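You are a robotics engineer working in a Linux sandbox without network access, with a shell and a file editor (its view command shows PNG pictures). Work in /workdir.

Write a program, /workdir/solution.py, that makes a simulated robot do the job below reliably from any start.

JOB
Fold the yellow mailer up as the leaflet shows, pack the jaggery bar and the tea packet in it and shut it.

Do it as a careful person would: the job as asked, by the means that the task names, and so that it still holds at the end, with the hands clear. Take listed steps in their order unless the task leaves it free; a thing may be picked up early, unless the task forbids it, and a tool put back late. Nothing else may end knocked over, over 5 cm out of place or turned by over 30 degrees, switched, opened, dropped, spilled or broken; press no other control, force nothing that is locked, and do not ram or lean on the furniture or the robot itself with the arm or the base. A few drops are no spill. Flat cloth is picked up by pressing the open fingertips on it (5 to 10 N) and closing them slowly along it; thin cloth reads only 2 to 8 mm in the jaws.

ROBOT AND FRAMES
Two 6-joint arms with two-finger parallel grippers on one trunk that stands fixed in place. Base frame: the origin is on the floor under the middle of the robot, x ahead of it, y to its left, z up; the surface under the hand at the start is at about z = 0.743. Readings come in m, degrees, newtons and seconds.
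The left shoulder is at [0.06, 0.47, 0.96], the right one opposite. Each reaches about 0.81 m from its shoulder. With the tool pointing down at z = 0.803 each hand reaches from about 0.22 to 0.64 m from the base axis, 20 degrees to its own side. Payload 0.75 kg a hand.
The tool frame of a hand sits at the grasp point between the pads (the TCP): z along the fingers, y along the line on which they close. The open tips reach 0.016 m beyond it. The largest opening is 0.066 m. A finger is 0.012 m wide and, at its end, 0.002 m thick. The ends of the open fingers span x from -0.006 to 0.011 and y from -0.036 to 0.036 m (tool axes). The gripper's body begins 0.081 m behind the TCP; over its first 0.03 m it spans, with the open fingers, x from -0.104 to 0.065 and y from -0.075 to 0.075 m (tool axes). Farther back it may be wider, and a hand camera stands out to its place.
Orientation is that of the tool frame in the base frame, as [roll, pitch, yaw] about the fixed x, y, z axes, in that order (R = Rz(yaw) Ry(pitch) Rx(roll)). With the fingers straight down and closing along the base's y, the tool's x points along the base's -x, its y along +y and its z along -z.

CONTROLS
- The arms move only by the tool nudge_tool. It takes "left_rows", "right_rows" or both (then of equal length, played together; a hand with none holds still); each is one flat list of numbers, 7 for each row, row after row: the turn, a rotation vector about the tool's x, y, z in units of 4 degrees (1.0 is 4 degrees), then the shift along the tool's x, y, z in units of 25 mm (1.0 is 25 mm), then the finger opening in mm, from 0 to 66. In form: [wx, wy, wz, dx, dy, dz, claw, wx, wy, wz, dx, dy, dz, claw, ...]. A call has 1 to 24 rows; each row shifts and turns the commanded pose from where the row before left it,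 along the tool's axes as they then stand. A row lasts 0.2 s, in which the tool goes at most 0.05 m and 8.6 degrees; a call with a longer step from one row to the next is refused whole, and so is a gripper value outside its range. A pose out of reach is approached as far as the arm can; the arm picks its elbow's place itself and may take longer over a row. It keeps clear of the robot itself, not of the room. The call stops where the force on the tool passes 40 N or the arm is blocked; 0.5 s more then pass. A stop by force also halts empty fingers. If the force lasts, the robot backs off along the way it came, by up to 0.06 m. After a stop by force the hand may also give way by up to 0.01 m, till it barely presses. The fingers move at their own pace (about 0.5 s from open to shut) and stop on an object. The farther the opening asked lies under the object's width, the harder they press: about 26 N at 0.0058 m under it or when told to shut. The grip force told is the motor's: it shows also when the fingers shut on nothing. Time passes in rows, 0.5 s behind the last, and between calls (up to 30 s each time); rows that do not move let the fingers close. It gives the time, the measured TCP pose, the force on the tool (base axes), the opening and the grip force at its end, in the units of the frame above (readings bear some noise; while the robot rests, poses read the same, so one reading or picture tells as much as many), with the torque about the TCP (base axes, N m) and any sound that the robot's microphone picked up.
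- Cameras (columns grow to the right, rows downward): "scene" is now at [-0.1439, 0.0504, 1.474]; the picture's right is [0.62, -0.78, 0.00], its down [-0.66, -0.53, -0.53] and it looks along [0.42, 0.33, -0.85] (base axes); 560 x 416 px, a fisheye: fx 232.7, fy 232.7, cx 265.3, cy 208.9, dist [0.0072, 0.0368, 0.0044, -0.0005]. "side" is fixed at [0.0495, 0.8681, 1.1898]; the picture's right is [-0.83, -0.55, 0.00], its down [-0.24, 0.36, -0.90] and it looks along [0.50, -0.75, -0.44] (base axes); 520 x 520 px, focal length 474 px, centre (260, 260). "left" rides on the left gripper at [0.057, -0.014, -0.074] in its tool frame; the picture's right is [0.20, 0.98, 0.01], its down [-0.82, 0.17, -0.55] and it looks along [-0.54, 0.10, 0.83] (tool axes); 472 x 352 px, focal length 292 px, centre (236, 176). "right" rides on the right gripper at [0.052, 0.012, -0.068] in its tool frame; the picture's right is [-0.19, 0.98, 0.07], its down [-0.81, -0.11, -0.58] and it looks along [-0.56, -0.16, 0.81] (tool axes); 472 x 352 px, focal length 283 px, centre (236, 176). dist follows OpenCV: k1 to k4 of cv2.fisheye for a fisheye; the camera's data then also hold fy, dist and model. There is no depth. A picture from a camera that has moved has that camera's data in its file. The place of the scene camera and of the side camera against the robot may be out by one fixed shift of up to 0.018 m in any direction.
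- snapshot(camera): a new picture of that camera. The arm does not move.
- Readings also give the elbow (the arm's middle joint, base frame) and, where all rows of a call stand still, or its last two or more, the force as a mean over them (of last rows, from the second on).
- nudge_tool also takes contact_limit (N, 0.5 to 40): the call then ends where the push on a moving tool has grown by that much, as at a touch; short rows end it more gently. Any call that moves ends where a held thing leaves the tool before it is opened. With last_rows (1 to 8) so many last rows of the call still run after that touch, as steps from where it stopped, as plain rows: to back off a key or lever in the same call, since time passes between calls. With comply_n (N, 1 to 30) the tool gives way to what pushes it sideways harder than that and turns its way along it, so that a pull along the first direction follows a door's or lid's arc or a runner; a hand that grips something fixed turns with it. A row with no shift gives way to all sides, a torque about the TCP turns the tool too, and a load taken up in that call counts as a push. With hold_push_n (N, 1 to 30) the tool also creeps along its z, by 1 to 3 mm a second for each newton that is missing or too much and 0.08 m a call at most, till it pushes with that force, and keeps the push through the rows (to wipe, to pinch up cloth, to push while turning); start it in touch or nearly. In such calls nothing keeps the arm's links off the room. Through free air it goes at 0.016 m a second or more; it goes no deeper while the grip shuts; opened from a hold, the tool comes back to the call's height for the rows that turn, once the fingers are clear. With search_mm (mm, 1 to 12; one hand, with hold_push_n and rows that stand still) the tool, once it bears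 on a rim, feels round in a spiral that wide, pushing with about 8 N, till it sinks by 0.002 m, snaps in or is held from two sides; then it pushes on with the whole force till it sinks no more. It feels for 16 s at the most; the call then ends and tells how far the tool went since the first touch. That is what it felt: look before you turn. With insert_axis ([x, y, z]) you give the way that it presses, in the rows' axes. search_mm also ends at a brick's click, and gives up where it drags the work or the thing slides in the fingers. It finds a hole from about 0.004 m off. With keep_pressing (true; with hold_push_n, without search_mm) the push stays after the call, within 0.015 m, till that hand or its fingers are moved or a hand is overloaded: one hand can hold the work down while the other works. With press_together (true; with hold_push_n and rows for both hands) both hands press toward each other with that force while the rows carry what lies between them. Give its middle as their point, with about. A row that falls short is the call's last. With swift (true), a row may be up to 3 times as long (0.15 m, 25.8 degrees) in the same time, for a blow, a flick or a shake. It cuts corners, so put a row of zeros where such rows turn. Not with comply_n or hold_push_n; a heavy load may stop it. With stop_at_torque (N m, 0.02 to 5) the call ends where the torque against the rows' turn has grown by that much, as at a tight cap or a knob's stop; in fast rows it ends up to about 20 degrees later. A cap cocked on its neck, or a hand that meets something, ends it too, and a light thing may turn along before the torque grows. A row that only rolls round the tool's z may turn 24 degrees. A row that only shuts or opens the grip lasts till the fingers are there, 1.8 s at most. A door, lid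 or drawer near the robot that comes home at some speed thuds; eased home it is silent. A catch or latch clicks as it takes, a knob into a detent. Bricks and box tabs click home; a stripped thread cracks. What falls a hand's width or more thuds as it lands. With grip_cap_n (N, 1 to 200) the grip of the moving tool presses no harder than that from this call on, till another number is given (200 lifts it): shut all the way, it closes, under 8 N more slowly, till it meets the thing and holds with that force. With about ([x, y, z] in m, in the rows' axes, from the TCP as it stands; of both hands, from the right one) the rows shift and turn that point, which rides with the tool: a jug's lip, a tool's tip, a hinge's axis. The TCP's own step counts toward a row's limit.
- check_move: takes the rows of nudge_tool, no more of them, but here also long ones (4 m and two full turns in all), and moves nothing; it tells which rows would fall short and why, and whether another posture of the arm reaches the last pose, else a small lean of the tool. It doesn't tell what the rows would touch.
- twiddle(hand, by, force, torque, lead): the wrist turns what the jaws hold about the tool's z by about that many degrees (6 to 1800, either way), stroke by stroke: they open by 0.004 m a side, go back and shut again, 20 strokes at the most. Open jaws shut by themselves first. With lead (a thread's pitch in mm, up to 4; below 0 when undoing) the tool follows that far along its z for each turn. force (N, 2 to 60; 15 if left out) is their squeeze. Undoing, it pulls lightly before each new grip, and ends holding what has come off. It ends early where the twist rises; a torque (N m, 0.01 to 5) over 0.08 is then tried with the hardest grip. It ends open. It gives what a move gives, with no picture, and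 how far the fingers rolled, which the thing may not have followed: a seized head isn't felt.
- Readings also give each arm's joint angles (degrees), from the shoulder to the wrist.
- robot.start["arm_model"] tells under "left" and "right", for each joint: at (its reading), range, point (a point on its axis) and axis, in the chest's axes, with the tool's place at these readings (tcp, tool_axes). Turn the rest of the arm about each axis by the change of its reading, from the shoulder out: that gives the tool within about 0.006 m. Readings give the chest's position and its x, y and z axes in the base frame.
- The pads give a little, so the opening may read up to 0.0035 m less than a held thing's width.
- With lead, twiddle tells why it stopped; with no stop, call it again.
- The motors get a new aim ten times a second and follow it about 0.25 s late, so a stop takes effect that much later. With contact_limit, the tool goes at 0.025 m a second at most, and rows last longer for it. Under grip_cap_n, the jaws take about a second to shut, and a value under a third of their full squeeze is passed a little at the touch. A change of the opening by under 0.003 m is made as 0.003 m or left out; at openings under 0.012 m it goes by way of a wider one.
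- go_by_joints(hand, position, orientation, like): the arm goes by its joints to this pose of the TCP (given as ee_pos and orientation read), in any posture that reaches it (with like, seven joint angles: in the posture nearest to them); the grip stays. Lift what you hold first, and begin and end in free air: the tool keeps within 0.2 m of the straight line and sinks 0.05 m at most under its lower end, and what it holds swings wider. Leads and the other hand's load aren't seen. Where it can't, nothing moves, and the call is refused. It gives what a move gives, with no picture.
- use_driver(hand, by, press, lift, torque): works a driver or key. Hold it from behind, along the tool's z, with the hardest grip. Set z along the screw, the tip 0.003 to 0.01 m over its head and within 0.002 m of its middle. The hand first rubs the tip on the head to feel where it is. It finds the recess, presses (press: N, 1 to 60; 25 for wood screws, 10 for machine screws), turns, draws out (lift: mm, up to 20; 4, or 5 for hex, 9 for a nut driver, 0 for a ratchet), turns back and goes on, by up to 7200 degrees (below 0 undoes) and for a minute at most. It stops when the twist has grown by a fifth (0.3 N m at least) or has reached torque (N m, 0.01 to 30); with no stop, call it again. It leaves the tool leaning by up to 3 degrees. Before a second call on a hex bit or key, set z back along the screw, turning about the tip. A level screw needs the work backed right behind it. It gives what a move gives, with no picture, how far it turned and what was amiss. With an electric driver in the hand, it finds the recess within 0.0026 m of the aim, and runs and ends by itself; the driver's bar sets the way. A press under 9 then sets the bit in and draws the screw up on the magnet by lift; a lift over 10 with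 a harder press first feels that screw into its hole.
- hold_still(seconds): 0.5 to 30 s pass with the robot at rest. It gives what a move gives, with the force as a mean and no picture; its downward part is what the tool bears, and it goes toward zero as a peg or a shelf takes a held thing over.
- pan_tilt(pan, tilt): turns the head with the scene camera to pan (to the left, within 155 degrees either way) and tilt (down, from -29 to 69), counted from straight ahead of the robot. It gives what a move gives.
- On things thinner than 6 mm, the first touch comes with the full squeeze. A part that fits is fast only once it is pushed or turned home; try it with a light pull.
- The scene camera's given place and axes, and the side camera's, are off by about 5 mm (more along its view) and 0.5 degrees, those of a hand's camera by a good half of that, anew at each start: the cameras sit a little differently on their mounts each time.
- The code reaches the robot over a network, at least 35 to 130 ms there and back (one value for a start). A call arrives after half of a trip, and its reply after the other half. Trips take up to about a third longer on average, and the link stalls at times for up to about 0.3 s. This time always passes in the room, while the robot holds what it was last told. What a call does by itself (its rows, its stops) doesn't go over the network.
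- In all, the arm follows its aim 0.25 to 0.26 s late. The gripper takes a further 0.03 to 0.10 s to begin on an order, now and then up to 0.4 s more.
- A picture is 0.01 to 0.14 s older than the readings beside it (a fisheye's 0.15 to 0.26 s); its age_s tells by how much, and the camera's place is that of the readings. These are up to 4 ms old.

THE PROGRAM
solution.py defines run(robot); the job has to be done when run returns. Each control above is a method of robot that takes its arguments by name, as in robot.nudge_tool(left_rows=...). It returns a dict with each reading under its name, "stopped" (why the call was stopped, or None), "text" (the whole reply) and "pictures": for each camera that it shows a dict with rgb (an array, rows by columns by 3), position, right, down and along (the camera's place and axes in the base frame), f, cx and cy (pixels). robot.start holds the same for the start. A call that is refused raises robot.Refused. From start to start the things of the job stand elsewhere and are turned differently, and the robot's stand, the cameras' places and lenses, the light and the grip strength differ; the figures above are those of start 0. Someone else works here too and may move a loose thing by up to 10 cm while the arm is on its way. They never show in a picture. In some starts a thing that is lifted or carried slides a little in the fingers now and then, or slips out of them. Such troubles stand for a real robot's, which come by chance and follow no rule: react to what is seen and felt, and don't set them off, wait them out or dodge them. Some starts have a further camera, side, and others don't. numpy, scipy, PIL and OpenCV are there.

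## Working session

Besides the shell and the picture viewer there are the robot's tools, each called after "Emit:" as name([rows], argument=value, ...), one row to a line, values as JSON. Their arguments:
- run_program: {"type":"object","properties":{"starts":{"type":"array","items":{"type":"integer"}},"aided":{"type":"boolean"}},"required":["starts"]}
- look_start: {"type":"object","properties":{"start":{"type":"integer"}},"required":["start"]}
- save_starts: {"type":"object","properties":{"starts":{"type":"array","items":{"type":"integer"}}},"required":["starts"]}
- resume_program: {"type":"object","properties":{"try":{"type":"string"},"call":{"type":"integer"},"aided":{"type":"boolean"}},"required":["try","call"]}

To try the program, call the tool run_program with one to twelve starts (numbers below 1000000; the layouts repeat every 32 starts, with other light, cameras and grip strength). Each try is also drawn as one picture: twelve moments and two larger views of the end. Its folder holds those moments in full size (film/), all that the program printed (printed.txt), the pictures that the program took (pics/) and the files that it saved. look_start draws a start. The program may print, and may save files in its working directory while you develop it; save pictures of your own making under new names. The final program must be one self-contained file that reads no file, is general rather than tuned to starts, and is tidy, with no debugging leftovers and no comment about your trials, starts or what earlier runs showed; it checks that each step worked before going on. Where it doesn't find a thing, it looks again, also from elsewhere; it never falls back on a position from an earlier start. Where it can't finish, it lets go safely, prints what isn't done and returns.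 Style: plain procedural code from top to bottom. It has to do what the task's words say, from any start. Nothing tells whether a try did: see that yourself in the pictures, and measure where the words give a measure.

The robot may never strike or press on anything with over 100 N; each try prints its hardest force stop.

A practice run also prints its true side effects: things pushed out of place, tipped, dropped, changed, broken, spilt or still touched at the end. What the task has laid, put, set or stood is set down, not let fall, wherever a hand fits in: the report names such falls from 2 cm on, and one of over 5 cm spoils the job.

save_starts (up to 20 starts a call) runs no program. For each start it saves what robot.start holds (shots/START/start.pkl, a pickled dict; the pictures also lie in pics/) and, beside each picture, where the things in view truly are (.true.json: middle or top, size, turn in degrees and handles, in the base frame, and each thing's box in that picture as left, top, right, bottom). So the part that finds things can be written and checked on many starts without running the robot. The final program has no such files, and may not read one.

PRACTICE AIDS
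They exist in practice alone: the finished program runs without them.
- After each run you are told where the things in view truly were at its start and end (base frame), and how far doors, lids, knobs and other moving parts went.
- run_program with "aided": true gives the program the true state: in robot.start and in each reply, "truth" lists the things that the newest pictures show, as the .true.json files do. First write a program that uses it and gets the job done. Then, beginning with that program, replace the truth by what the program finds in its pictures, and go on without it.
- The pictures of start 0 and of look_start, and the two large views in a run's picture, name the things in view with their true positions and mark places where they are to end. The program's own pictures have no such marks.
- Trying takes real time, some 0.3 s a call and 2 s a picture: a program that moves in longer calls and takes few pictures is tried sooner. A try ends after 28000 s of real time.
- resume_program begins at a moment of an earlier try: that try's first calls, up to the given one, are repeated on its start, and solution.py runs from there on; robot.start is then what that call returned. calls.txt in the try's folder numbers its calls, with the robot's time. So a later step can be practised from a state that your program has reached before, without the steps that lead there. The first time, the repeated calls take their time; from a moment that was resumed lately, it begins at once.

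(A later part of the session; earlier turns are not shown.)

```bash
cd /workdir; cat src/a_kin.py src/b_move.py src/c_model.py
```

```text
from itertools import product

import cv2
import numpy as np
from scipy.ndimage import map_coordinates
from scipy.optimize import least_squares
from scipy.spatial import cKDTree
from scipy.spatial.transform import Rotation

# Lengths are in millimetres. The work frame is the base frame lifted so that the table top is z = 0.
# A hand's pose is that of the point between the ends of its fingers.

HANDS = ("left", "right")
SIDE = {"left": 1, "right": -1}
OTHER = {"left": "right", "right": "left"}
UP = np.array([0.0, 0, 1])
UPPER_ARM = np.array([59.55, 0.0, 300.0])
FOREARM = 300.0
TCP_TO_TIP = 16.0
WRIST_TO_TIP = 199.7 + TCP_TO_TIP
JOINT_RANGE = np.radians([[-175, 175], [-104, 70], [20, 178], [-175, 175], [-105, 126], [-175, 175]])
LINK_TO_TOOL = np.array([[0.0, 0, 1], [0, 1, 0], [-1, 0, 0]])


class Trouble(Exception):
    """A step of the job could not be done."""


def check(condition, complaint):
    if not condition:
        raise Trouble(complaint)


def cut_short(reason, action, *arguments, **options):
    """Do something, and tell whether it ended early for that reason. Any other trouble is passed on."""
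    try:
        action(*arguments, **options)
    except Trouble as trouble:
        check(reason in str(trouble), str(trouble))
        return True
    return False


# ---------------------------------------------------------------- geometry

def rot_about(axis, angle):
    i, j = (axis + 1) % 3, (axis + 2) % 3
    R = np.zeros(np.shape(angle) + (3, 3))
    R[..., axis, axis] = 1
    R[..., i, i] = R[..., j, j] = np.cos(angle)
    R[..., j, i], R[..., i, j] = np.sin(angle), -np.sin(angle)
    return R


def rot_x(angle):
    return rot_about(0, angle)


def rot_y(angle):
    return rot_about(1, angle)


def rot_z(angle):
    return rot_about(2, angle)


def cos_sin(degrees):
    return np.cos(np.radians(degrees)), np.sin(np.radians(degrees))


def unit(v):
    v = np.asarray(v, float)
    return v / (np.linalg.norm(v, axis=-1, keepdims=True) + 1e-12)


def frame(p=(0, 0, 0), R=np.eye(3)):
    T = np.zeros(np.shape(p)[:-1] + (4, 4))
    T[..., :3, :3], T[..., :3, 3], T[..., 3, 3] = R, p, 1
    return T


def inverse(T):
    return frame(-T[:3, :3].T @ T[:3, 3], T[:3, :3].T)


def apply(T, points):
    return np.asarray(points, float) @ T[:3, :3].T + T[:3, 3]


def turn(rotvec):
    return cv2.Rodrigues(np.asarray(rotvec, float))[0]


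def turn_of(R):
    return Rotation.from_matrix(R).as_rotvec()


def small_move(x):
    """The frame of a shift (mm) and a rotation vector (degrees)."""
    return frame(x[:3], turn(np.radians(x[3:6])))


def flat_frame(x, y, heading):
    return frame((x, y, 0), rot_z(np.radians(heading)))


def heading_of(T):
    return np.degrees(np.arctan2(T[1, 0], T[0, 0]))


def blend(A, B, t):
    R = A[:3, :3] @ turn(turn_of(A[:3, :3].T @ B[:3, :3]) * t)
    return frame(A[:3, 3] * (1 - t) + B[:3, 3] * t, R)


def attitude(towards, tilt, roll):
    """Tool axes: the fingers lean `tilt` from straight down, pointing `towards` that heading.
    With no roll the jaws close level and the hand camera is on the side that they lean from."""
    down = np.diag([-1.0, 1, -1])
    return rot_z(np.radians(towards)) @ rot_y(-np.radians(tilt)) @ rot_z(np.radians(roll)) @ down


# ---------------------------------------------------------------- arm model

def shoulder(hand):
    return np.array([60.2, SIDE[hand] * 470 - 0.1, 960.0])


def chain(hand, q):
    """The tip's pose in the base frame, with each joint's axis and a point on it. Also for many postures at once."""
    s = -SIDE[hand]
    R1 = rot_z(s * q[..., 0])
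    R2 = R1 @ rot_y(q[..., 1])
    R3 = R2 @ rot_y(q[..., 2] - np.pi / 2)
    R4 = R3 @ rot_x(s * q[..., 3])
    R5 = R4 @ rot_y(q[..., 4])
    elbow = shoulder(hand) + R2 @ UPPER_ARM
    wrist = elbow + R3[..., 0] * FOREARM
    root = np.broadcast_to(shoulder(hand), wrist.shape)
    tip = frame(wrist + R5[..., 0] * WRIST_TO_TIP, R5 @ rot_x(s * q[..., 5]) @ LINK_TO_TOOL)
    axes = np.stack([s * R1[..., 2], R1[..., 1], R1[..., 1], s * R3[..., 0], R4[..., 1], s * R5[..., 0]], -2)
    return tip, axes, np.stack([root, root, elbow, wrist, wrist, wrist], -2)


def solve_arm(hand, T):
    """The two postures, wrist bent down and up, for tip poses in the base frame. Too far gives an elbow below 0."""
    s = -SIDE[hand]
    w = T[..., :3, 3] - T[..., :3, 2] * WRIST_TO_TIP - shoulder(hand)
    a, b, far = np.linalg.norm(UPPER_ARM), FOREARM, np.linalg.norm(w, axis=-1)
    d = np.clip(far, 10, a + b - 0.01)
    waist, r = np.arctan2(w[..., 1], w[..., 0]), np.hypot(w[..., 0], w[..., 1])
    lift = (np.arctan2(r, w[..., 2]) - np.arccos((a * a + d * d - b * b) / (2 * a * d))
            - np.arctan2(UPPER_ARM[0], UPPER_ARM[2]))
    pitch = np.arctan2(-w[..., 2], r) + np.arccos((b * b + d * d - a * a) / (2 * b * d))
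    elbow = np.where(far > d, -(far - d) / 200, pitch - lift + np.pi / 2)
    M = np.swapaxes(rot_z(waist) @ rot_y(pitch), -1, -2) @ T[..., :3, :3] @ LINK_TO_TOOL.T
    return np.array([np.stack([s * waist, lift, elbow, s * np.arctan2(f * M[..., 1, 0], -f * M[..., 2, 0]),
                               f * np.arccos(np.clip(M[..., 0, 0], -1, 1)),
                               s * np.arctan2(f * M[..., 0, 1], f * M[..., 0, 2])], -1) for f in (1, -1)])


def nearest(postures, near):
    return min(postures, key=lambda q: np.abs(q - near).sum())


def joint_margin(q):
    return np.degrees(min((q - JOINT_RANGE[:, 0]).min(), (JOINT_RANGE[:, 1] - q).min()))


# ---------------------------------------------------------------- moving

STICTION = np.radians([0.13, 1.05, 0.38, 0.15, 0.2, 0.15])
SAG = np.radians([0, 2.9, 0.9, 6.0, 3.3, 0]) / 1000
STIFFNESS = np.array([150.0, 265, 227, 78, 37, 10]) * 1000

state = {}
arms = {}


def call(name, **arguments):
    try:
        reply = getattr(state["robot"], name)(**arguments)
    except state["robot"].Refused as refusal:
        for hand in HANDS:
            forget_aim(hand)
        raise Trouble(str(refusal))
    if "left_ee_pos" in reply:
        state["reading"] = reply
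    if "click" in reply.get("heard", ""):
        state["clicked"] = True
    return reply


def read_pose(hand):
    r = state["reading"]
    R = Rotation.from_euler("xyz", r[hand + "_orientation"], degrees=True).as_matrix()
    return frame(np.array(r[hand + "_ee_pos"]) * 1000 + R[:, 2] * TCP_TO_TIP, R)


def read_joints(hand):
    coarse = np.radians(np.delete(state["reading"][hand + "_joint angles"], 2))
    fine = nearest(solve_arm(hand, read_pose(hand)), coarse)
    return coarse if np.abs(fine - coarse).max() > np.radians(0.5) else fine


def pose_at(hand, q):
    return arms[hand]["base"] @ chain(hand, q + arms[hand]["offsets"])[0]


def postures_for(hand, T):
    return solve_arm(hand, inverse(arms[hand]["base"]) @ T) - arms[hand]["offsets"]


def joints_for(hand, T, near):
    return nearest(postures_for(hand, T), near)


def pose(hand):
    return pose_at(hand, read_joints(hand))


def force(hand):
    r = state["reading"]
    return np.array(r.get(hand + "_mean force", r[hand + "_ft_force"]))


def droop(hand, q):
    tip, axes, points = chain(hand, q)
    weight_at = tip[:3, 3] - tip[:3, 2] * 126
    return SAG * np.einsum("ij,ij->i", np.cross(weight_at - points, [0, 0, -1]), axes)


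def forget_aim(hand):
    arm, q = arms[hand], read_joints(hand)
    arm.update(q=q, goal=pose_at(hand, q), aim=chain(hand, q - droop(hand, q))[0], lead=np.zeros(6),
               push=np.zeros(3))


def rows_for(hand, steps):
    """Rows that lead through (joints, opening, push) steps, aiming ahead by what friction and load hold back."""
    arm, rows = arms[hand], []
    before = arm["q"] if arm["push"].any() else read_joints(hand)
    for q, opening, push in steps:
        moving = np.abs(q - before) > np.radians(0.06)
        arm["lead"] = np.where(moving, np.sign(q - before) * STICTION, arm["lead"])
        before = np.where(moving, q, before)
        tip, axes, points = chain(hand, q)
        strain = np.cross(axes, tip[:3, 3] - points) @ push / STIFFNESS
        aim = chain(hand, q + arm["lead"] - droop(hand, q) + strain)[0]
        step = inverse(arm["aim"]) @ aim
        excess = max(np.linalg.norm(step[:3, 3]) / 46, np.degrees(np.linalg.norm(turn_of(step[:3, :3]))) / 8.4, 1)
        step = blend(np.eye(4), step, 1 / excess)
        arm.update(aim=arm["aim"] @ step, q=q, opening=opening, push=np.asarray(push, float))
        step = frame((0, 0, TCP_TO_TIP)) @ step @ frame((0, 0, -TCP_TO_TIP))
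        rows += [*np.degrees(turn_of(step[:3, :3])) / 4, *step[:3, 3] / 25, np.clip(opening, 0, 66)]
    arm["goal"] = pose_at(hand, arm["q"])
    return [float(v) for v in rows]


def learn_aim(hand, gain):
    """What a free move fell short by is taken as an error in where the command was believed to be."""
    arm = arms[hand]
    miss = inverse(arm["goal"]) @ pose(hand)
    if np.linalg.norm(miss[:3, 3]) < 25:
        arm["aim"] = arm["aim"] @ blend(np.eye(4), miss, gain)


def play(tracks, free=False, **options):
    """Run the hands' steps together."""
    count = max(len(steps) for steps in tracks.values())
    tracks = {hand: steps + steps[-1:] * (count - len(steps)) for hand, steps in tracks.items()}
    for first in range(0, count, 24):
        rows = {hand + "_rows": rows_for(hand, steps[first:first + 24]) for hand, steps in tracks.items()}
        reply = call("nudge_tool", **rows, **options)
        if reply["stopped"] or "out of reach" in reply["text"]:
            for hand in HANDS if reply["stopped"] else tracks:
                forget_aim(hand)
            raise Trouble(reply["stopped"] or "a pose was out of reach")
    for hand in tracks:
        arm = arms[hand]
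        arm["q"] = joints_for(hand, arm["goal"], read_joints(hand))
        if free:
            learn_aim(hand, 0.5)


def row_counts(hand, way, speed):
    poses = [arms[hand]["goal"]] + [point[0] for point in way]
    moves = [inverse(A) @ B for A, B in zip(poses, poses[1:])]
    return [int(max(np.linalg.norm(M[:3, 3]) / (speed * 0.2), np.degrees(np.linalg.norm(turn_of(M[:3, :3]))) / 5)) + 1
            for M in moves]


def line_steps(hand, way, counts):
    """Steps along straight lines through waypoints (pose, opening[, push])."""
    arm = arms[hand]
    T, q, opening, push = arm["goal"], arm["q"], arm["opening"], arm["push"]
    steps = []
    for point, count in zip(way, counts):
        goal, new_opening = point[:2]
        new_push = np.asarray(point[2], float) if len(point) > 2 else np.zeros(3)
        for t in np.arange(1, count + 1) / count:
            q = joints_for(hand, blend(T, goal, t), q)
            check(joint_margin(q) > 0, "a pose is out of the %s arm's reach" % hand)
            steps.append((q, opening + (new_opening - opening) * t, push + (new_push - push) * t))
        T, opening, push = goal, new_opening, new_push
    return steps


def joint_steps(hand, postures, opening):
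    q, steps = arms[hand]["q"], []
    for goal in postures:
        marks = [chain(hand, q + (goal - q) * t)[0] for t in np.linspace(0, 1, 9)]
        moves = [inverse(A) @ B for A, B in zip(marks, marks[1:])]
        count = int(8 * max(max(np.linalg.norm(M[:3, 3]) / 30, np.degrees(np.linalg.norm(turn_of(M[:3, :3]))) / 6.5)
                            for M in moves)) + 1
        count = max(count, int(np.degrees(np.abs(goal - q).max()) / 9) + 1)
        steps += [(q + (goal - q) * i / count, opening, np.zeros(3)) for i in range(1, count + 1)]
        q = goal
    return steps


def move_together(ways, speed=100, **options):
    counts = np.max([row_counts(hand, way, speed) for hand, way in ways.items()], axis=0)
    play({hand: line_steps(hand, way, counts) for hand, way in ways.items()}, **options)


def move(hand, way, speed=100, **options):
    move_together({hand: way}, speed, **options)


def settle(hand, within=0.8):
    """Repeat the aim in free air till the tip is there."""
    arm = arms[hand]
    for _ in range(4):
        if np.linalg.norm(pose(hand)[:3, 3] - arm["goal"][:3, 3]) < within:
            break
        play({hand: [(arm["q"], arm["opening"], np.zeros(3))]}, free=True)


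# ---------------------------------------------------------------- the mailer

# The mailer's own frame: x from the front wall towards the lid, y to the left, origin under the floor's middle.
CARD = 3.0
HALF_DEPTH, HALF_WIDTH, WALL = 59.0, 93.3, 65.0
EAR_CREASE, TOP_CREASE, INNER_CREASE, WING_CREASE = 90.0, 158.3, 165.1, 82.0
LID_CREASE, TUCK_CREASE = 124.2, 238.3


def mirrored(half):
    return half + [(x, -y) for x, y in half[::-1]]


def build_panels():
    """name -> (parent, point on the crease, axis of the fold, outline), all on the flat blank."""
    panels = {
        "floor": (None, (0, 0), (1, 0), mirrored([(-59, 93.3), (59, 93.3)])),
        "front": ("floor", (-59, 0), (0, 1), mirrored([(-123.3, 90), (-59, 90)])),
        "back": ("floor", (59, 0), (0, -1), mirrored([(59, 90), (LID_CREASE, 90)])),
        "lid": ("back", (LID_CREASE, 0), (0, -1), mirrored([(LID_CREASE, 82), (TUCK_CREASE, 82)])),
        "tuck": ("lid", (TUCK_CREASE, 0), (0, -1), mirrored(
            [(TUCK_CREASE, 78.4), (277, 78.4), (284.3, 76.8), (290.3, 73.2), (295.7, 67.2), (298.6, 57)])),
    }
    ear = [(61.3, 90), (61.3, 141), (65, 144.7), (105.3, 144.7), (119, 120), (121.3, 90)]
    wing = [(126, 82), (127.5, 92), (131, 99.5), (138.3, 110), (148.5, 120.2), (164.7, 132.2), (175.5, 138.7),
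            (212.8, 138.7), (233, 82)]
    for side, s in SIDE.items():
        for name, parent, crease, outline in (
                ("outer", "floor", HALF_WIDTH, [(-59.7, 93.3), (-59.7, 158.7), (59.7, 158.7), (59.7, 93.3)]),
                ("top", side + " outer", TOP_CREASE, [(-55.5, 158.3), (-55.5, 165.1), (55.5, 165.1), (55.5, 158.3)]),
                ("inner", side + " top", INNER_CREASE,
                 [(-55.3, 165.1), (-52.8, 228.3), (52.8, 228.3), (55.3, 165.1)]),
                ("front ear", "front", EAR_CREASE, [(-x, y) for x, y in ear]),
                ("back ear", "back", EAR_CREASE, ear),
                ("wing", "lid", WING_CREASE, wing)):
            panels[side + " " + name] = (parent, (0, s * crease), (s, 0), [(x, s * y) for x, y in outline])
    return {name: (parent, np.array([*point, CARD / 2]), np.array([*axis, 0.0]),
                   np.c_[outline, np.full(len(outline), CARD / 2)])
            for name, (parent, point, axis, outline) in panels.items()}


PANELS = build_panels()


def fold(name):
    return state["folds"][name]


def panel_frames(box, folds):
    """Where each panel of the flat blank has got to, for fold angles in degrees."""
    frames = {None: box}
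    for name, (parent, point, axis, _) in PANELS.items():
        R = turn(axis * np.radians(folds.get(name, 0)))
        frames[name] = frames[parent] @ frame(point - R @ point, R)
    del frames[None]
    return frames


def build_rims():
    """Points along the rim of each panel, with their outward directions. The notch and the tabs are left out."""
    rims = {}
    for name, (_, _, _, outline) in PANELS.items():
        points, outwards = [], []
        for a, b in zip(outline, np.roll(outline, -1, axis=0)):
            count, across = int(np.linalg.norm(b - a) / 5), unit(np.cross(b - a, UP))
            for t in (np.arange(count) + 0.5) / max(count, 1):
                p = a + (b - a) * t
                if not (p[0] < -120 and abs(p[1]) < 15) and not (abs(p[1]) > 227 and 16 < abs(p[0]) < 45):
                    points.append(p)
                    outwards.append(across * np.sign(across @ (p - outline.mean(axis=0))))
        rims[name] = np.array(points), np.array(outwards)
    return rims


RIMS = build_rims()
RIM_PANELS = np.concatenate([[i] * len(points) for i, (points, _) in enumerate(RIMS.values())])
RIM_POINTS, RIM_OUTWARDS = (np.vstack(part) for part in zip(*RIMS.values()))
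```

```bash
cd /workdir; cat src/d_plan.py src/f_ops.py
```

```text
# ---------------------------------------------------------------- keeping clear

FINGER_BALLS = np.array([[3, 1, -3, 4], [1.5, 4, -15, 8], [0, 7, -30, 12], [-3, 11, -47, 16], [-3, 15, -70, 22]])
BODY_BALLS = np.array([[-10, y, -108, 25] for y in (-56, -28, 0, 28, 56)]
                      + [[53, 0, -98, 22], [-88, 0, -135, 32], [-50, 0, -145, 28]]
                      + [[0, 0, z, 36] for z in (-150, -185, -220)])
PLATFORM_EDGE, PLATFORM_TOP = 165.0, 90.0
FOOTING = np.array([(x, y, 0.0) for x in (-30, 60) for y in (-40, 40)])
ENOUGH_ROOM = 8


def build_sheets():
    grid = np.mgrid[-124:300:7, -231:232:7].reshape(2, -1).T.astype(float)
    sheets = {}
    for name, (_, _, _, outline) in PANELS.items():
        inside = [p for p in grid if cv2.pointPolygonTest(outline[:, :2].astype(np.float32), tuple(p), False) > 0]
        sheets[name] = np.vstack([RIMS[name][0]] + [(*p, CARD / 2) for p in inside])
    return sheets


SHEETS = build_sheets()


def mailer_points(box, folds):
    return np.vstack([apply(T, SHEETS[name]) for name, T in panel_frames(box, folds).items()])


def arm_balls(hand, postures, opening, as_read=False):
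    """Centres (posture by ball) and radii of balls that cover the hand and the forearm."""
    arm = dict(base=TABLE_GUESS, offsets=0) if as_read else arms[hand]
    tip, _, joints = chain(hand, np.atleast_2d(postures) + arm["offsets"])
    finger = FINGER_BALLS + [0, opening / 2, 0, 0]
    balls = np.vstack([finger, finger * [1, -1, 1, 1], BODY_BALLS])
    on_hand = balls[:, :3] @ np.swapaxes(tip[:, :3, :3], 1, 2) + tip[:, None, :3, 3]
    on_forearm = np.linspace(joints[:, 3], joints[:, 2], 7, axis=1)[:, 1:]
    return apply(arm["base"], np.concatenate([on_hand, on_forearm], 1)), np.r_[balls[:, 3], [32] * 6]


def platform_gap(centres, radii):
    """The gap to the robot's platform and to the columns on it that bear the arms."""
    platform = np.linalg.norm(np.maximum(centres[..., [0, 2]] - [PLATFORM_EDGE, PLATFORM_TOP], 0), axis=-1)
    column = np.linalg.norm(np.maximum(np.abs(centres) - [60, 470, 220], [-np.inf, -np.inf, 0]), axis=-1) - 60
    return (np.minimum(platform, column) - radii).min()


def plan_path(hand, goal, opening):
    """Postures that lead to `goal` clear of the mailer, the other arm, the robot and the things on the table."""
    things = cKDTree(np.vstack([mailer_points(state["box"], state["folds"]), state["things"].data]))
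    other = OTHER[hand]
    other_centres, other_radii = arm_balls(other, arms[other]["q"], arms[other]["opening"])

    def gaps(postures):
        centres, radii = arm_balls(hand, postures, max(opening, arms[hand]["opening"]))
        apart = np.linalg.norm(centres[:, :, None] - other_centres, axis=-1) - radii[:, None] - other_radii
        return np.minimum([(things.query(centres, distance_upper_bound=60)[0] - radii).min() - 18, apart.min() - 30,
                           (centres[..., 2] - radii).min() - 20, platform_gap(centres, radii) - 30], 0)

    def ways_out(q):
        T = pose_at(hand, q)
        home = unit((shoulder(hand) - T[:3, 3]) * [1, 1, 0])
        shifts = [-60 * T[:3, 2], -140 * T[:3, 2], 70 * UP, 150 * UP, 100 * home + 50 * UP, 130 * home + 150 * UP,
                  (0, 130 * SIDE[hand], 60), 100 * home + (290 - T[2, 3]) * UP]
        return [p for p in (joints_for(hand, frame(shift) @ T, q) for shift in shifts) if joint_margin(p) > 2]

    start = arms[hand]["q"]
    outs, ins = ways_out(start), ways_out(goal)
    nodes = [start, goal, *outs, *ins]
    allowed = [gaps(start) - 2, gaps(goal) - 2]
    checked = {}

    def intrusion(a, b):
        if (a, b) not in checked:
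            count = int(np.degrees(np.abs(nodes[b] - nodes[a]) @ [1, 1, 1, 0.3, 0.4, 0.2]) / 3) + 2
            limit = np.min([np.zeros(4)] + [allowed[i] for i in (a, b) if i < 2], axis=0)
            checked[a, b] = max((limit - gaps(np.linspace(nodes[a], nodes[b], count))).max(), 0)
        return checked[a, b]

    firsts = [[]] + [[2 + i] for i in range(len(outs))]
    lasts = [[]] + [[2 + len(outs) + i] for i in range(len(ins))]
    paths = sorted(([0, *a, *b, 1] for a in firsts for b in lasts),
                   key=lambda path: sum(np.linalg.norm(nodes[b] - nodes[a]) for a, b in zip(path, path[1:])))
    clear = next((path for path in paths if not any(intrusion(a, b) for a, b in zip(path, path[1:]))), None)
    best = clear or min(paths, key=lambda path: sum(intrusion(a, b) for a, b in zip(path, path[1:])))
    if not clear: say('  no clear path', hand, [round(intrusion(a, b)) for a, b in zip(best, best[1:])]) #D
    return [nodes[i] for i in best[1:]]


def densely(poses):
    dense = poses[:1]
    for A, B in zip(poses, poses[1:]):
        count = int(np.linalg.norm(A[:3, :3] - B[:3, :3]) / 0.25 + np.linalg.norm(A[:3, 3] - B[:3, 3]) / 60) + 1
        dense += [blend(A, B, i / count) for i in range(1, count)] + [B]
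    return np.array(dense)


def follow(hand, poses):
    """The postures in which the arm follows closely spaced poses best, and their margin in degrees."""
    options = []
    for q in postures_for(hand, poses):
        jump, wrist_bend = np.degrees([np.abs(np.diff(q, axis=0)).max(initial=0), np.abs(q[:, 4]).min()])
        options.append((q, min(joint_margin(q), (50 - jump) / 2, wrist_bend / 1.5)))
    return max(options, key=lambda option: min(option[1], 10))


def go_to_posture(hand, goal, opening):
    """Where the wrist passes through straight, the arm may fall short or flip it; then the way is planned anew."""
    for _ in range(4):
        steps = joint_steps(hand, plan_path(hand, goal, opening), opening)
        fell_short = cut_short("out of reach", play, {hand: steps}, free=True)
        if not fell_short and np.abs(read_joints(hand) - goal).max() < np.radians(60):
            return
        say('  wrong branch', fell_short, hand, np.degrees(read_joints(hand)), np.degrees(goal)) #D
    raise Trouble("the %s arm does not get into its posture" % hand)


def travel(hand, poses, opening):
    """Go through free air to the first of the poses, ready for the rest of them."""
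    postures, margin = follow(hand, densely(poses))
    if margin < 0:
        raise Trouble("a pose is out of the %s arm's reach" % hand)
    go_to_posture(hand, postures[0], opening)


def park(hand):
    spot = frame((330, SIDE[hand] * 480, 170), attitude(0, 0, 0))
    if np.linalg.norm((pose(hand) - spot)[:3, 3]) > 40:
        travel(hand, [spot], 66)


def on_table(points):
    """How far points lie inside the table's edges."""
    return (state["edges"][:, 2] - points[:, :2] @ state["edges"][:, :2].T).min(initial=100)


def things_gap(centres, radii):
    return (state["things"].query(centres, distance_upper_bound=120)[0] - radii).min()


def mailer_room(box, card):
    points = apply(box, card)
    gap = things_gap(points, 8)
    return min(gap / 1.5, 8 * (gap - 5), platform_gap(points, 10), on_table(apply(box, FOOTING)))


def arm_room(hand, poses, opening):
    postures, margin = follow(hand, poses)
    if margin < 0:
        return margin - 30
    balls, as_read = arm_balls(hand, postures, opening), arm_balls(hand, postures, opening, as_read=True)
    return min(2 * margin - 8, platform_gap(*as_read) - 19, platform_gap(*balls) - 12, things_gap(*balls) - 5)


def room_for(tasks, folds=None):
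    """A function that tells how much room a place of the mailer leaves for tasks: a hand and its choice of ways.
    Wherever a finger presses down, the table has to be under it."""
    card = mailer_points(np.eye(4), {**state["folds"], **(folds or {})})[::5]
    pressed = np.vstack([FOOTING] + [apply(T, [(0, opening / 2, 0), (0, -opening / 2, 0)])
                                     for task in tasks for T, opening, *push in task[1] if push and push[0][2] < -1])
    tasks = [(hand, [densely([point[0] for point in way]) for way in ways], max(point[1] for point in ways[0]))
             for hand, *ways in tasks]

    def room(box, to_beat=-np.inf):
        least = min(mailer_room(box, card), on_table(apply(box, pressed)) - 8, ENOUGH_ROOM)
        for hand, ways, opening in tasks:
            if least > to_beat:
                least = min(least, max(arm_room(hand, box @ poses, opening) for poses in ways))
        return least

    return room


def find_place(room, near):
    """The place nearest to `near` that has room enough, or else the one with the most."""
    shifts = np.mgrid[-120:121:15, -180:181:15, -42:43:7].reshape(3, -1).T
    shifts = shifts[np.argsort(np.linalg.norm(shifts * [1, 1, 2.5], axis=1))]
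    best, most = near, -30
    for steps in (shifts, shifts[:250] / 3):
        for place in best + steps:
            there = room(flat_frame(*place), most) if most < ENOUGH_ROOM else most
            if there > most:
                best, most = place, there
    check(most > -30, "there is no room to work on the mailer")
    say('  place', best[:2].round(), round(best[2]), 'room', round(most)) #D
    return flat_frame(*best)


def routes_to(goal):
    """Routes for the mailer to the goal, the most direct first, each after the room that it leaves."""
    start, card = state["box"], mailer_points(np.eye(4), state["folds"])[::5]
    change = heading_of(inverse(start) @ goal)
    changes = [change, change - 360 * np.sign(change)] if abs(change) > 120 else [change]
    offsets = sorted(np.mgrid[-80:121:40, -80:161:40].reshape(2, -1).T, key=np.linalg.norm)
    for offset, change in product(offsets, changes):
        boxes = [flat_frame(*(start * (1 - t) + goal * t)[:2, 3] + offset * min(1, 4 * t, 4 - 4 * t),
                            heading_of(start) + change * t * t * (3 - 2 * t)) for t in np.arange(13) / 12]
        rooms = np.array([mailer_room(box, card) for box in boxes])
        lacking = np.linspace(*np.maximum(ENOUGH_ROOM + 2 - rooms[[0, -1]], 0), len(rooms))
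        yield (rooms + lacking).min(), boxes


def roomy(options):
    """The first of the (room, choice) options that has room enough, or else the one with the most."""
    best = (-np.inf, None)
    for option in options:
        best = max(best, option, key=lambda pair: pair[0])
        if best[0] >= ENOUGH_ROOM:
            break
    if best[0] < 8: say('  tight', round(best[0])) #D
    return best[1]
# ---------------------------------------------------------------- handling the mailer

# A way is a list of waypoints (pose, opening[, push]) in the mailer's frame.
PAD_MIDDLE = 3.1
FRONT, BACK = (-1, 0), (1, 0)
DRAG_SPOTS = ((10, 150), (30, 50), (150, 50), (90, 115)), ((10, -195), (90, -115), (-90, -115))
FRONT_HOLDS = (("left", 0, 25), ("right", 0, -25), ("left", 20, 25), ("right", -20, 25))


def axes(pointing, closing):
    z = unit(pointing)
    x = unit(np.cross(closing, z))
    return np.column_stack([x, np.cross(z, x), z])


def at(point, R, y=0.0):
    """The pose that puts the fingers' end, or the place y along the jaws' line, at a point."""
    return frame(np.asarray(point, float) - R @ [PAD_MIDDLE, y, 0], R)


def raised(T, height):
    return frame((0, 0, height)) @ T


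def backed(T, distance):
    return T @ frame((0, 0, -distance))


def swing(crease, outward, radius, angle, lift=0.0):
    """A point of a panel that is folded up by `angle`; `lift` counts from its middle towards its inner face."""
    c, s = cos_sin(angle)
    return np.array([*crease, CARD / 2]) + np.array([*outward, 0]) * (radius * c - lift * s) + UP * (radius * s + lift * c)


def inward(outward, angle):
    return swing((0, 0), outward, 0, angle, 1) - UP * CARD / 2


def width(hand):
    return state["reading"][hand + "_width"] * 1000


def is_at(place, within=10):
    off = inverse(place) @ state["box"]
    return np.linalg.norm(off[:2, 3]) < within and abs(heading_of(off)) < 0.4 * within


def approach(hand, way):
    """Go to the start of a way, and make sure that the mailer still lies there."""
    for _ in range(3):
        box = state["box"]
        travel(hand, poses_of(way), way[0][1])
        look()
        check(is_at(box, 35), "the mailer has been moved")
        if is_at(box):
            return
    raise Trouble("the mailer does not stay put")


def placed(way):
    box = state["box"]
    return [(box @ T, opening, *(box[:3, :3] @ p for p in push)) for T, opening, *push in way]


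def poses_of(way):
    return [point[0] for point in placed(way)]


def work(hand, way, speed=100, **options):
    move(hand, placed(way), speed, **options)


def grip(hand, opening, cap=200, push=(0, 0, 0)):
    arms[hand]["opening"] = opening
    move(hand, [(arms[hand]["goal"], opening, push)], grip_cap_n=cap)


def withdraw(hand, distance=90, height=30):
    """Draw the hand up and back, as far as the arm reaches."""
    T, q, opening = (arms[hand][key] for key in ("goal", "q", "opening"))
    while distance > 0 and joint_margin(joints_for(hand, backed(raised(T, height), distance), q)) < 3:
        distance -= 10
    move(hand, [(raised(T, height / 2), opening), (backed(raised(T, height), distance), opening)], free=True)


def let_go(hand, distance=60, opening=24):
    grip(hand, opening)
    withdraw(hand, distance, 10)


def pin_ways(spots, headings, tilt, press):
    poses = [raised(at((*spot, CARD), attitude(towards, tilt, 0)), 5 * cos_sin(tilt)[1])
             for towards, spot in product(headings, spots)]
    return [[(raised(T, 30), 66), (raised(T, 6), 66), (T, 66), (T, 66, -press * UP)] for T in poses]


def pin(ways):
    """The right hand holds the mailer down with the ends of its open fingers."""
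    way = roomy((arm_room("right", densely(poses_of(way)), 66) + 4, way) for way in ways)
    approach("right", way)
    work("right", way[1:2], free=True)
    settle("right", 2)
    work("right", way[2:], 20)


def poke_at(hand, point):
    """The shut fingers' end on a point, leaning out from the shoulder as far as reach asks."""
    x, y = (point - shoulder(hand))[:2]
    tilt = np.interp(np.hypot(x, y), (480, 700, 780), (0, 33, 52))
    return at(point, attitude(np.degrees(np.arctan2(y, x)), tilt, 0))


def drag_options(place):
    pairs = [dict(zip(HANDS, [(*left, CARD + 1), (*right, CARD + 1)])) for left, right in product(*DRAG_SPOTS)
             if np.hypot(*np.subtract(left, right)) > 230 and (fold("back") < 5 or max(left[0], right[0]) < HALF_DEPTH)]
    for room, boxes in routes_to(place):
        for spots in pairs:
            ways = {hand: np.array([poke_at(hand, apply(box, spots[hand])) for box in boxes]) for hand in HANDS}
            rooms = [min(arm_room(hand, poses, 0), on_table(poses[:, :3, 3]) - 20) for hand, poses in ways.items()]
            yield min(room, *rooms), (boxes, spots, ways)


def drag(boxes, spots):
    """Press on the blank at two spots and lead it along its route, with a look after each stretch."""
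    def tip(hand):
        return np.array([*pose(hand)[:2, 3], CARD + 1])

    def stretch(hand, box):
        step = apply(box @ inverse(state["box"]), tip(hand)) - tip(hand)
        return [(poke_at(hand, tip(hand) + step * t), 0, 6.5 * unit(step) - 10 * UP) for t in (0.15, 1)]

    starts = {hand: poke_at(hand, apply(state["box"], spots[hand])) for hand in HANDS}
    move_together({hand: [(raised(T, 5), 0)] for hand, T in starts.items()}, free=True)
    move_together({hand: [(T, 0, -3 * UP), (T, 0, -7 * UP)] for hand, T in starts.items()}, 10)
    for box in boxes[2::2] + boxes[-1:] * 3:
        move_together({hand: stretch(hand, box) for hand in HANDS}, 40)
        state["box"] = blend(state["box"], box, 0.8)
        look()
        slip = max(np.linalg.norm(tip(hand) - apply(state["box"], spots[hand])) for hand in HANDS)
        st(f"drag {ints((inverse(box) @ state['box'])[:2, 3])} {heading_of(inverse(box) @ state['box']):.0f}", 'left', 'right') #D
        if is_at(boxes[-1], 6) or slip > 25:
            break
    ends = {hand: poke_at(hand, tip(hand)) for hand in HANDS}
    move_together({hand: [(T, 0, -8 * UP), (raised(T, 30), 0)] for hand, T in ends.items()}, free=True)


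def slide_to(place):
    start, (boxes, spots, ways) = state["box"], roomy(drag_options(place))
    for hand, poses in ways.items():
        travel(hand, [raised(poses[0], 25), *poses], 0)
    look()
    if is_at(start):
        drag(boxes, spots)


def pry_way(crease, outward, depth, angle, flip, press):
    """One finger bears down at a flat panel's crease, the other squeezes its edge and swings it up."""
    outward = np.array([*outward, 0.0])
    edge = np.array([*crease, 0]) + outward * depth

    def swung(a):
        c, s = cos_sin(a)
        return axes(outward * s - UP * c, flip * (outward * c + UP * s))

    def on_toe(gap, height):
        return at(edge + outward * gap + UP * height, swung(-7), flip * 33)

    def on_heel(a):
        return at(edge - outward * 68 + UP * CARD, swung(a), -flip * 33)

    return ([(on_toe(4, height), 66) for height in (35, 5)]
            + [(on_toe(4, 0), 66, -3.5 * UP), (on_toe(-2, 0), 66, -3 * outward - 2 * UP)]
            + [(on_heel(-2.5), 66, -push * UP) for push in (6, press)]
            + [(on_heel(a), 0, -press * UP) for a in [*range(-2, 6), *np.linspace(6, angle, 12)]])


def pry(way, cap):
    approach("left", way)
    work("left", way[1:2], free=True)
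    settle("left")
    work("left", way[2:3], 8)
    st('toe', 'left') #D
    work("left", way[3:4], 8)
    shift = frame((inverse(state["box"]) @ pose("left") - way[3][0])[:3, 3])
    way = [(shift @ T, *rest) for T, *rest in way]
    work("left", way[4:5])
    work("left", way[5:6])
    grip("left", 0, cap, way[5][2])
    check(width("left") > 10, "the finger slid over the card's edge")
    work("left", way[6:])
    st(f'pried w{width("left"):.1f} {shift[:3, 3]}', 'left') #D
    T, opening = arms["left"]["goal"], 66 if width("left") > 48 else 0
    move("left", [(T, 0, -12 * UP), (T, opening, -6 * UP)])
    move("left", [(T, opening), (backed(T, 12), opening), (raised(backed(T, 20), 60), opening)], free=True)
    check(opening, "the finger slid off the card's edge")


def hold_way(side, lean, y, start=None):
    """The jaws go round the front wall, leaning in its plane towards that side, and stand it upright."""
    s, (c, n) = SIDE[side], cos_sin(lean)

    def on_wall(angle):
        steep = max(angle, 78)
        pointing = -c * (swing((0, 0), FRONT, 1, steep) - UP * CARD / 2) - [0, s * n, 0]
        return at(swing((-HALF_DEPTH, y), FRONT, 36, angle), axes(pointing, -s * inward(FRONT, steep)))

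    start = start or fold("front")
    opening = np.interp(start, (55, 90), (56, 34))
    return ([(backed(on_wall(start), 54), opening), (on_wall(start), opening)]
            + [(on_wall(a), 0) for a in np.linspace(start, 91, 4)])


def back_hold_way():
    """The left hand's jaws go round the back wall from the side, over its ear."""
    def on_wall(angle):
        return at(swing((HALF_DEPTH, 72), BACK, 44, angle), axes(attitude(-90, 68, 0)[:, 2], -inward(BACK, angle)))

    T = on_wall(fold("back"))
    return [(backed(T, 95), 66), (T, 66), (T, 0), (on_wall(92), 0)]


def hold_wall(hand, way):
    approach(hand, way)
    work(hand, way[:1], free=True)
    settle(hand, 2)
    work(hand, way[1:2], 60, free=True)
    grip(hand, 0)
    check(1 < width(hand) < 14, "the jaws missed the wall")
    work(hand, way[2:])
    st(f'held w{width(hand):.1f}', hand) #D


def carry_options(place, holds):
    for room, boxes in routes_to(place):
        for hold in holds:
            route = [inverse(state["box"]) @ box @ hold[-1][0] for box in boxes]
            way = hold + [(raised(T, 8), 0) for T in route] + [(route[-1], 0)]
            poses = poses_of(way)
            yield min(room, arm_room("left", densely(poses + [raised(backed(poses[-1], 90), 10)]), 34)), way


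def carry(place, holds):
    """The left hand takes a wall in one of these ways, and sets the mailer down at the place."""
    hold_wall("left", roomy(carry_options(place, holds)))
    state["box"] = place


def make_room(tasks, near):
    """Move the mailer to a place with room for the tasks: slid while it is flat, later carried by a wall."""
    if fold("front") > 35:
        holds = [hold_way(*spot) for spot in FRONT_HOLDS]
    else:
        holds = [back_hold_way()] if fold("back") > 55 else []
    room = room_for(tasks + [("left", *holds)] if holds else tasks)
    place = find_place(room, near)
    for _ in range(5):
        if is_at(place, 4) or is_at(place, 25) and room(state["box"]) > room(place) - 5:
            return
        if holds:
            carry(place, holds)
            let_go("left", 90, 24 if fold("front") > 35 else 66)
        else:
            slide_to(place)
        look()
    check(is_at(place, 25), "the mailer does not go where it is led")
```

```bash
cd /workdir; cat src/g_job.py
```

```text
# ---------------------------------------------------------------- the ways of the hands

TUCKING = ((52, 114, 42), (58, 113, 42), (63, 110, 40), (67, 107, 37))  # lid, tuck flap, the fingers' place on it


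def fork_at(angle, y):
    """The left hand's open jaws round the lid's wing, one finger under it."""
    tilt, opening = np.interp(angle, (0, 45), (56, 76)), np.interp(angle, (0, 40), (50, 30))
    R = axes(attitude(-90, tilt, 0)[:, 2], inward(BACK, angle))
    return at(swing((HALF_DEPTH, y), BACK, 135, angle, -CARD / 2), R, -opening / 2), opening


def fork_way(depth):
    lifting = [(*fork_at(a, np.interp(a, (3, 35), (depth, 78))), 2 * inward(BACK, a))
               for a in (3, 6, 10, 15, 20, 30, 40, 50, 60, 70, 80)]
    return ([(raised(fork_at(0, 146)[0], height), 50) for height in (60, 3)]
            + [fork_at(0.5, 144), fork_at(1, 124), fork_at(1.5, depth)]
            + lifting + [fork_at(a, 80) for a in (70, 60, 50, 40, 35)] + [fork_at(35, 160)])


def pusher_at(angle, y=72, push=0):
    radius = np.interp(angle, (100, 120, 140, 155), (135, 100, 68, 52))
    R = attitude(-90, np.interp(angle, (100, 160), (72, 45)), 0)
    point = swing((HALF_DEPTH, y), BACK, radius, angle, -3 - 3 * abs(cos_sin(angle)[0]))
    return at(point, R), 0, push * inward(BACK, angle)


def pusher_way(start):
    """The shut fingers go behind the lid and press the back wall far over, since it springs back by half."""
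    pushing = [pusher_at(a, push=np.interp(a, (100, 140), (2, 6))) for a in np.linspace(start, 150, 13)]
    return ([pusher_at(start - 10, 165), pusher_at(start - 10)] + pushing
            + [pusher_at(a) for a in range(150, 75, -10)] + [pusher_at(80, 170)])


def chisel_at(angle, radius, push=0, opening=24):
    """The left hand's lower finger under the front wall."""
    R = attitude(0, 90 - max(angle, 48), -90)
    point = swing((-HALF_DEPTH, -70), FRONT, radius, angle, -CARD / 2)
    return at(point + UP, R, -np.sign(R[0, 1]) * max(opening, CARD) / 2), opening, push * inward(FRONT, max(angle, 30))


def chisel_way():
    return ([(raised(chisel_at(0, 74, 0, 30)[0], height), 30) for height in (35, 3)]
            + [chisel_at(2.5, 66, 0, 30), chisel_at(4, 56, 0, 30)]
            + [chisel_at(a, 56 - a / 12, 4, 30 - a / 8) for a in np.linspace(8, 50, 11)]
            + [chisel_at(45, 44, 2), chisel_at(42, 34, 1), chisel_at(46, 34, 2, 8)]
            + [(chisel_at(a, 34, 0, 0)[0], 0, -3 * UP) for a in range(55, 106, 10)]
            + [chisel_at(a, 34, 0, 0) for a in range(100, 59, -10)])


def tuck_way():
    """The jaws take the tuck flap from the left and roll it forwards."""
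    def on_tuck(angle):
        tuck = panel_frames(np.eye(4), {**state["folds"], "tuck": angle})["tuck"]
        return at(apply(tuck, (TUCK_CREASE + 38, 60, CARD / 2)), axes((0, -1, 0), -tuck[:3, 2]))

    start = fold("tuck")
    angles = [*np.linspace(start, 126, 11)[1:], *np.linspace(126, 62, 4)]
    return [(backed(on_tuck(start), 45), 44), (on_tuck(start), 44)] + [(on_tuck(a), 0) for a in angles]


def tilted_with_lid(T, angle):
    lids = [panel_frames(np.eye(4), {**state["folds"], "lid": a})["lid"] for a in (angle, fold("lid"))]
    return lids[0] @ inverse(lids[1]) @ T


def ear_way(side, wall):
    """Open jaws come from the side; one finger ploughs the ear round till both press it flat on its wall."""
    s, out = SIDE[side], {"front": -1, "back": 1}[wall]
    lean, start = state["folds"][wall], min(state["folds"]["%s %s ear" % (side, wall)], 0) - 25

    def finger(angle, radius, height, opening=66):
        c, n = cos_sin(angle)
        R = attitude(-90 * s, np.interp(height, (16, 42), (54, 70)), 0) if out > 0 else attitude(-90 * s, 50, 180)
        point = swing((out * HALF_DEPTH, s * (EAR_CREASE + radius * c)), (out, 0), height,
                      lean if height < 20 else 90, radius * n)
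        return at(point, R, -out * np.sign(R[0, 1]) * opening / 2), opening

    if wall == "back":
        rows = [(start, 45, 14), (0, 45, 14), (20, 45, 14), (40, 45, 15), (60, 42, 16), (80, 40, 17), (100, 39, 18),
                (65, 42, 18), (30, 42, 19), (30, 40, 42), (60, 38, 42), (80, 36, 42, 62), (100, 34, 42, 48),
                (120, 32, 42, 37), (140, 28, 42, 27), (170, 22, 42, 10)]
    else:
        rows = [(a, 38, 42) for a in (start, 0, 20, 40, 60, 80)]
        rows += [(100, 35, 42, 58), (120, 36, 42, 48), (140, 38, 42, 36), (170, 30, 42, 10)]
    way = [finger(*row) for row in rows]
    return [(backed(way[0][0], 45), 66), *way[:-1], (way[-1][0], 14)]


def wing_way(side):
    """As with an ear, one finger ploughs the lid's wing round till both press it flat on the lid.
    The left jaws reach in far, since they go on to hold the mailer against turning."""
    s, depth = SIDE[side], {"left": 47, "right": 30}[side]
    lid = panel_frames(np.eye(4), state["folds"])["lid"]
    R = axes(lid[:3, :3] @ (-0.37, -0.93 * s, 0), -s * lid[:3, 2])

    def finger(angle, radius, opening=66, push=0):
        c, n = cos_sin(angle)
        point = (LID_CREASE + 50, s * (WING_CREASE + radius * c), CARD / 2 + radius * n + 5 * max(n, 0) ** 4)
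        return at(apply(lid, point), R, -s * opening / 2), opening, lid[:3, :3] @ (0, -s * n, c) * push

    way = [finger(-28, 42), finger(-5, 42)] + [finger(a, 44, push=2) for a in range(15, 96, 20)]
    way += [finger(110, 40, 58, 2), finger(125, 38, 48, 1), finger(140, 38, 36)]
    return [(backed(way[0][0], 45), 66), *way, (finger(170, depth, 10)[0], 14)]


def unbend_way():
    """The jaws take the left wing, stand the back wall upright by it, and bend it out of the side wall's way."""
    def on_wing(back, angle):
        wing = panel_frames(np.eye(4), {"back": back, "left wing": angle})["left wing"]
        R = axes(wing[:3, :3] @ (-0.37, -0.93, 0), -wing[:3, 2])
        return at(apply(wing, (LID_CREASE + 55, WING_CREASE + 22, CARD / 2)), R)

    bending = [(on_wing(*angles), 0) for angles in ((92, 0), (92, -28), (91, -4))]
    return [(backed(on_wing(86, 8), 55), 50), (on_wing(86, 8), 50), *bending]


def leaner_at(side, angle, tilt, push=0):
    """The outer finger's end on the outer side wall, with the other finger over the inner wall."""
    s = SIDE[side]
    R = rot_x(-s * np.radians(tilt)) @ attitude(0, 24, 0)
    return at(swing((0, s * HALF_WIDTH), (0, s), 55, angle, -CARD / 2), R, s * 28), 56, push * inward((0, s), angle)


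def roller_at(side, outer, over, tilt, opening, push=0, reach=46):
    """A finger's end on the inner side wall, which has been rolled `over` the outer wall's top."""
    s = SIDE[side]
    folds = {side + " outer": outer, side + " top": over / 3, side + " inner": over * 2 / 3}
    inner = panel_frames(np.eye(4), folds)[side + " inner"]
    R = rot_x(-s * np.radians(tilt)) @ attitude(0, np.interp(outer, (0, 60), (0, 24)), 0)
    return at(apply(inner, (0, s * (INNER_CREASE + reach), 0)), R, -s * opening / 2), opening, push * inner[:3, 2]


def roll_way(side):
    """From under the flat side's edge, or from outside a side that has sprung back, up and over into the mailer."""
    if fold(side + " outer") < 25:
        way = [(raised(roller_at(side, 0, 0, 50, 0, reach=reach)[0], height), 0)
               for reach, height in ((80, 20), (72, 6), (54, 5))]
        rows = [(10, 0, 55, 0, 1), (25, 0, 60, 0, 2), (40, 0, 60, 0, 2), (55, 5, 55, 0, 2), (70, 10, 45, 0, 2),
                (85, 15, 35, 0, 3), (90, 30, 28, 15, 4), (90, 50, 18, 35, 5, 48), (90, 70, 8, 55, 5, 50),
                (90, 90, 0, 66, 5, 51), (90, 105, 0, 66, 5, 50), (90, 120, 0, 64, 5, 50)]
    else:
        way = [(backed(leaner_at(side, 30, 65)[0], distance), 56) for distance in (50, 25, 0)]
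        way += [leaner_at(side, angle, tilt, 2) for angle, tilt in ((50, 60), (70, 40), (90, 20), (90, 5))]
        rows = [(90, 120, 0, 56, 5, 50)]
    rows += [(90, 135, 0, 54, 5, 51), (90, 150, 0, 44, 3, 56), (90, 160, 0, 36, 2, 64)]
    return way + [roller_at(side, *row) for row in rows]


def astride(side, height, opening, push=0):
    return at((0, SIDE[side] * 88.5, height), attitude(0, 24, 0)), opening, -push * UP


def closer_at(angle, push=0):
    """Both fingers' ends on the lid's outer face."""
    lid = panel_frames(np.eye(4), {"back": 90, "lid": angle})["lid"]
    R = attitude(180, np.interp(angle, (-30, 90), (72, 35)), 0)
    return at(apply(lid, (LID_CREASE + 92, 0, -3)), R), 66, push * lid[:3, 2]


def steerer_at(lid, angle, radius=42, push=0):
    """Both fingers' ends on the tuck flap's outer face."""
    tuck = panel_frames(np.eye(4), {"back": 90, "lid": lid, "tuck": angle})["tuck"]
    return at(apply(tuck, (TUCK_CREASE + radius, 0, -2)), attitude(0, 55, 0)), 66, push * tuck[:3, 2]


def front_way():
    """The right hand's fingers bear on the front wall's top, and draw back from it."""
    return [(at((x, 0, z), attitude(0, 60, 0)), 66, -push * UP) for x, z, push in (
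        (-80, 90, 0), (-50, 76, 0), (-50, 69, 14), (-50, 79, 0), (-105, 80, 0))]


def steering_way():
    """The right hand's fingers go round the tuck flap's edge, lead it in behind the front wall and back that wall."""
    start = min(fold("tuck"), 65)
    return ([steerer_at(42, start + 10, 95), steerer_at(42, start - 32, 95), steerer_at(42, start - 32)]
            + [steerer_at(45, a, push=2) for a in np.linspace(start, 115, 5)]
            + [steerer_at(*row, 3) for row in TUCKING]
            + [(at((x, 0, z), attitude(0, 55, 0)), 66) for x, z in ((-90, 80), (-90, 45), (-66, 45))])


def stow_way(height, lean, flip):
    """Down into the mailer, tipped forwards so that the hand passes under the tuck flap and clears the lid."""
    R = rot_y(np.radians(-10)) @ rot_z(flip * np.pi / 2) @ attitude(0, lean, 0)
    return [(at(point, R), 0) for point in ((-90, 0, 120), (-15, 0, 100), (-12, 0, 60), (14, 0, height + 14), (17, 0, height))]


def viewing_pose(hand, target, R, distance):
    """The pose with tool axes R in which the hand's camera sees the target between the fingers' ends."""
    eye = arms[hand]["mount"][:3, 3]
    return frame(target - R @ (eye - unit(eye) * distance), R)


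def viewing_postures(hand, count):
    """Postures, as unlike each other as may be, in which the hand's camera looks at the blank."""
    options = []
    for spot, towards, tilt, roll, distance in product(((0, 0), (170, 0), (20, 190), (20, -190)), range(0, 360, 45),
                                                       (5, 30, 50, 70), range(0, 360, 90), (250, 340)):
        T = viewing_pose(hand, apply(state["box"], (*spot, 0)), attitude(towards, tilt, roll), distance)
        q = postures_for(hand, T)[0]
        if joint_margin(q) > 10 and q[0] < 1.7 and q[1] > -0.4 and q[4] > 0.3 and (T @ arms[hand]["mount"])[2, 2] < -0.55:
            centres, radii = arm_balls(hand, q, 66)
            if min((centres[..., 2] - radii).min(), platform_gap(centres, radii), things_gap(centres, radii)) > 70:
                options.append(q)
    check(len(options) > 3, "the %s hand's camera cannot be brought over the blank" % hand)
    options, weights, chosen = np.array(options), [2, 2, 2, 1, 1.5, 0.6], [0]
    while len(chosen) < count:
        chosen.append(np.linalg.norm((options[:, None] - options[chosen]) * weights, axis=2).min(axis=1).argmax())
    return sorted(options[chosen], key=lambda q: q[3] + q[5])
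```

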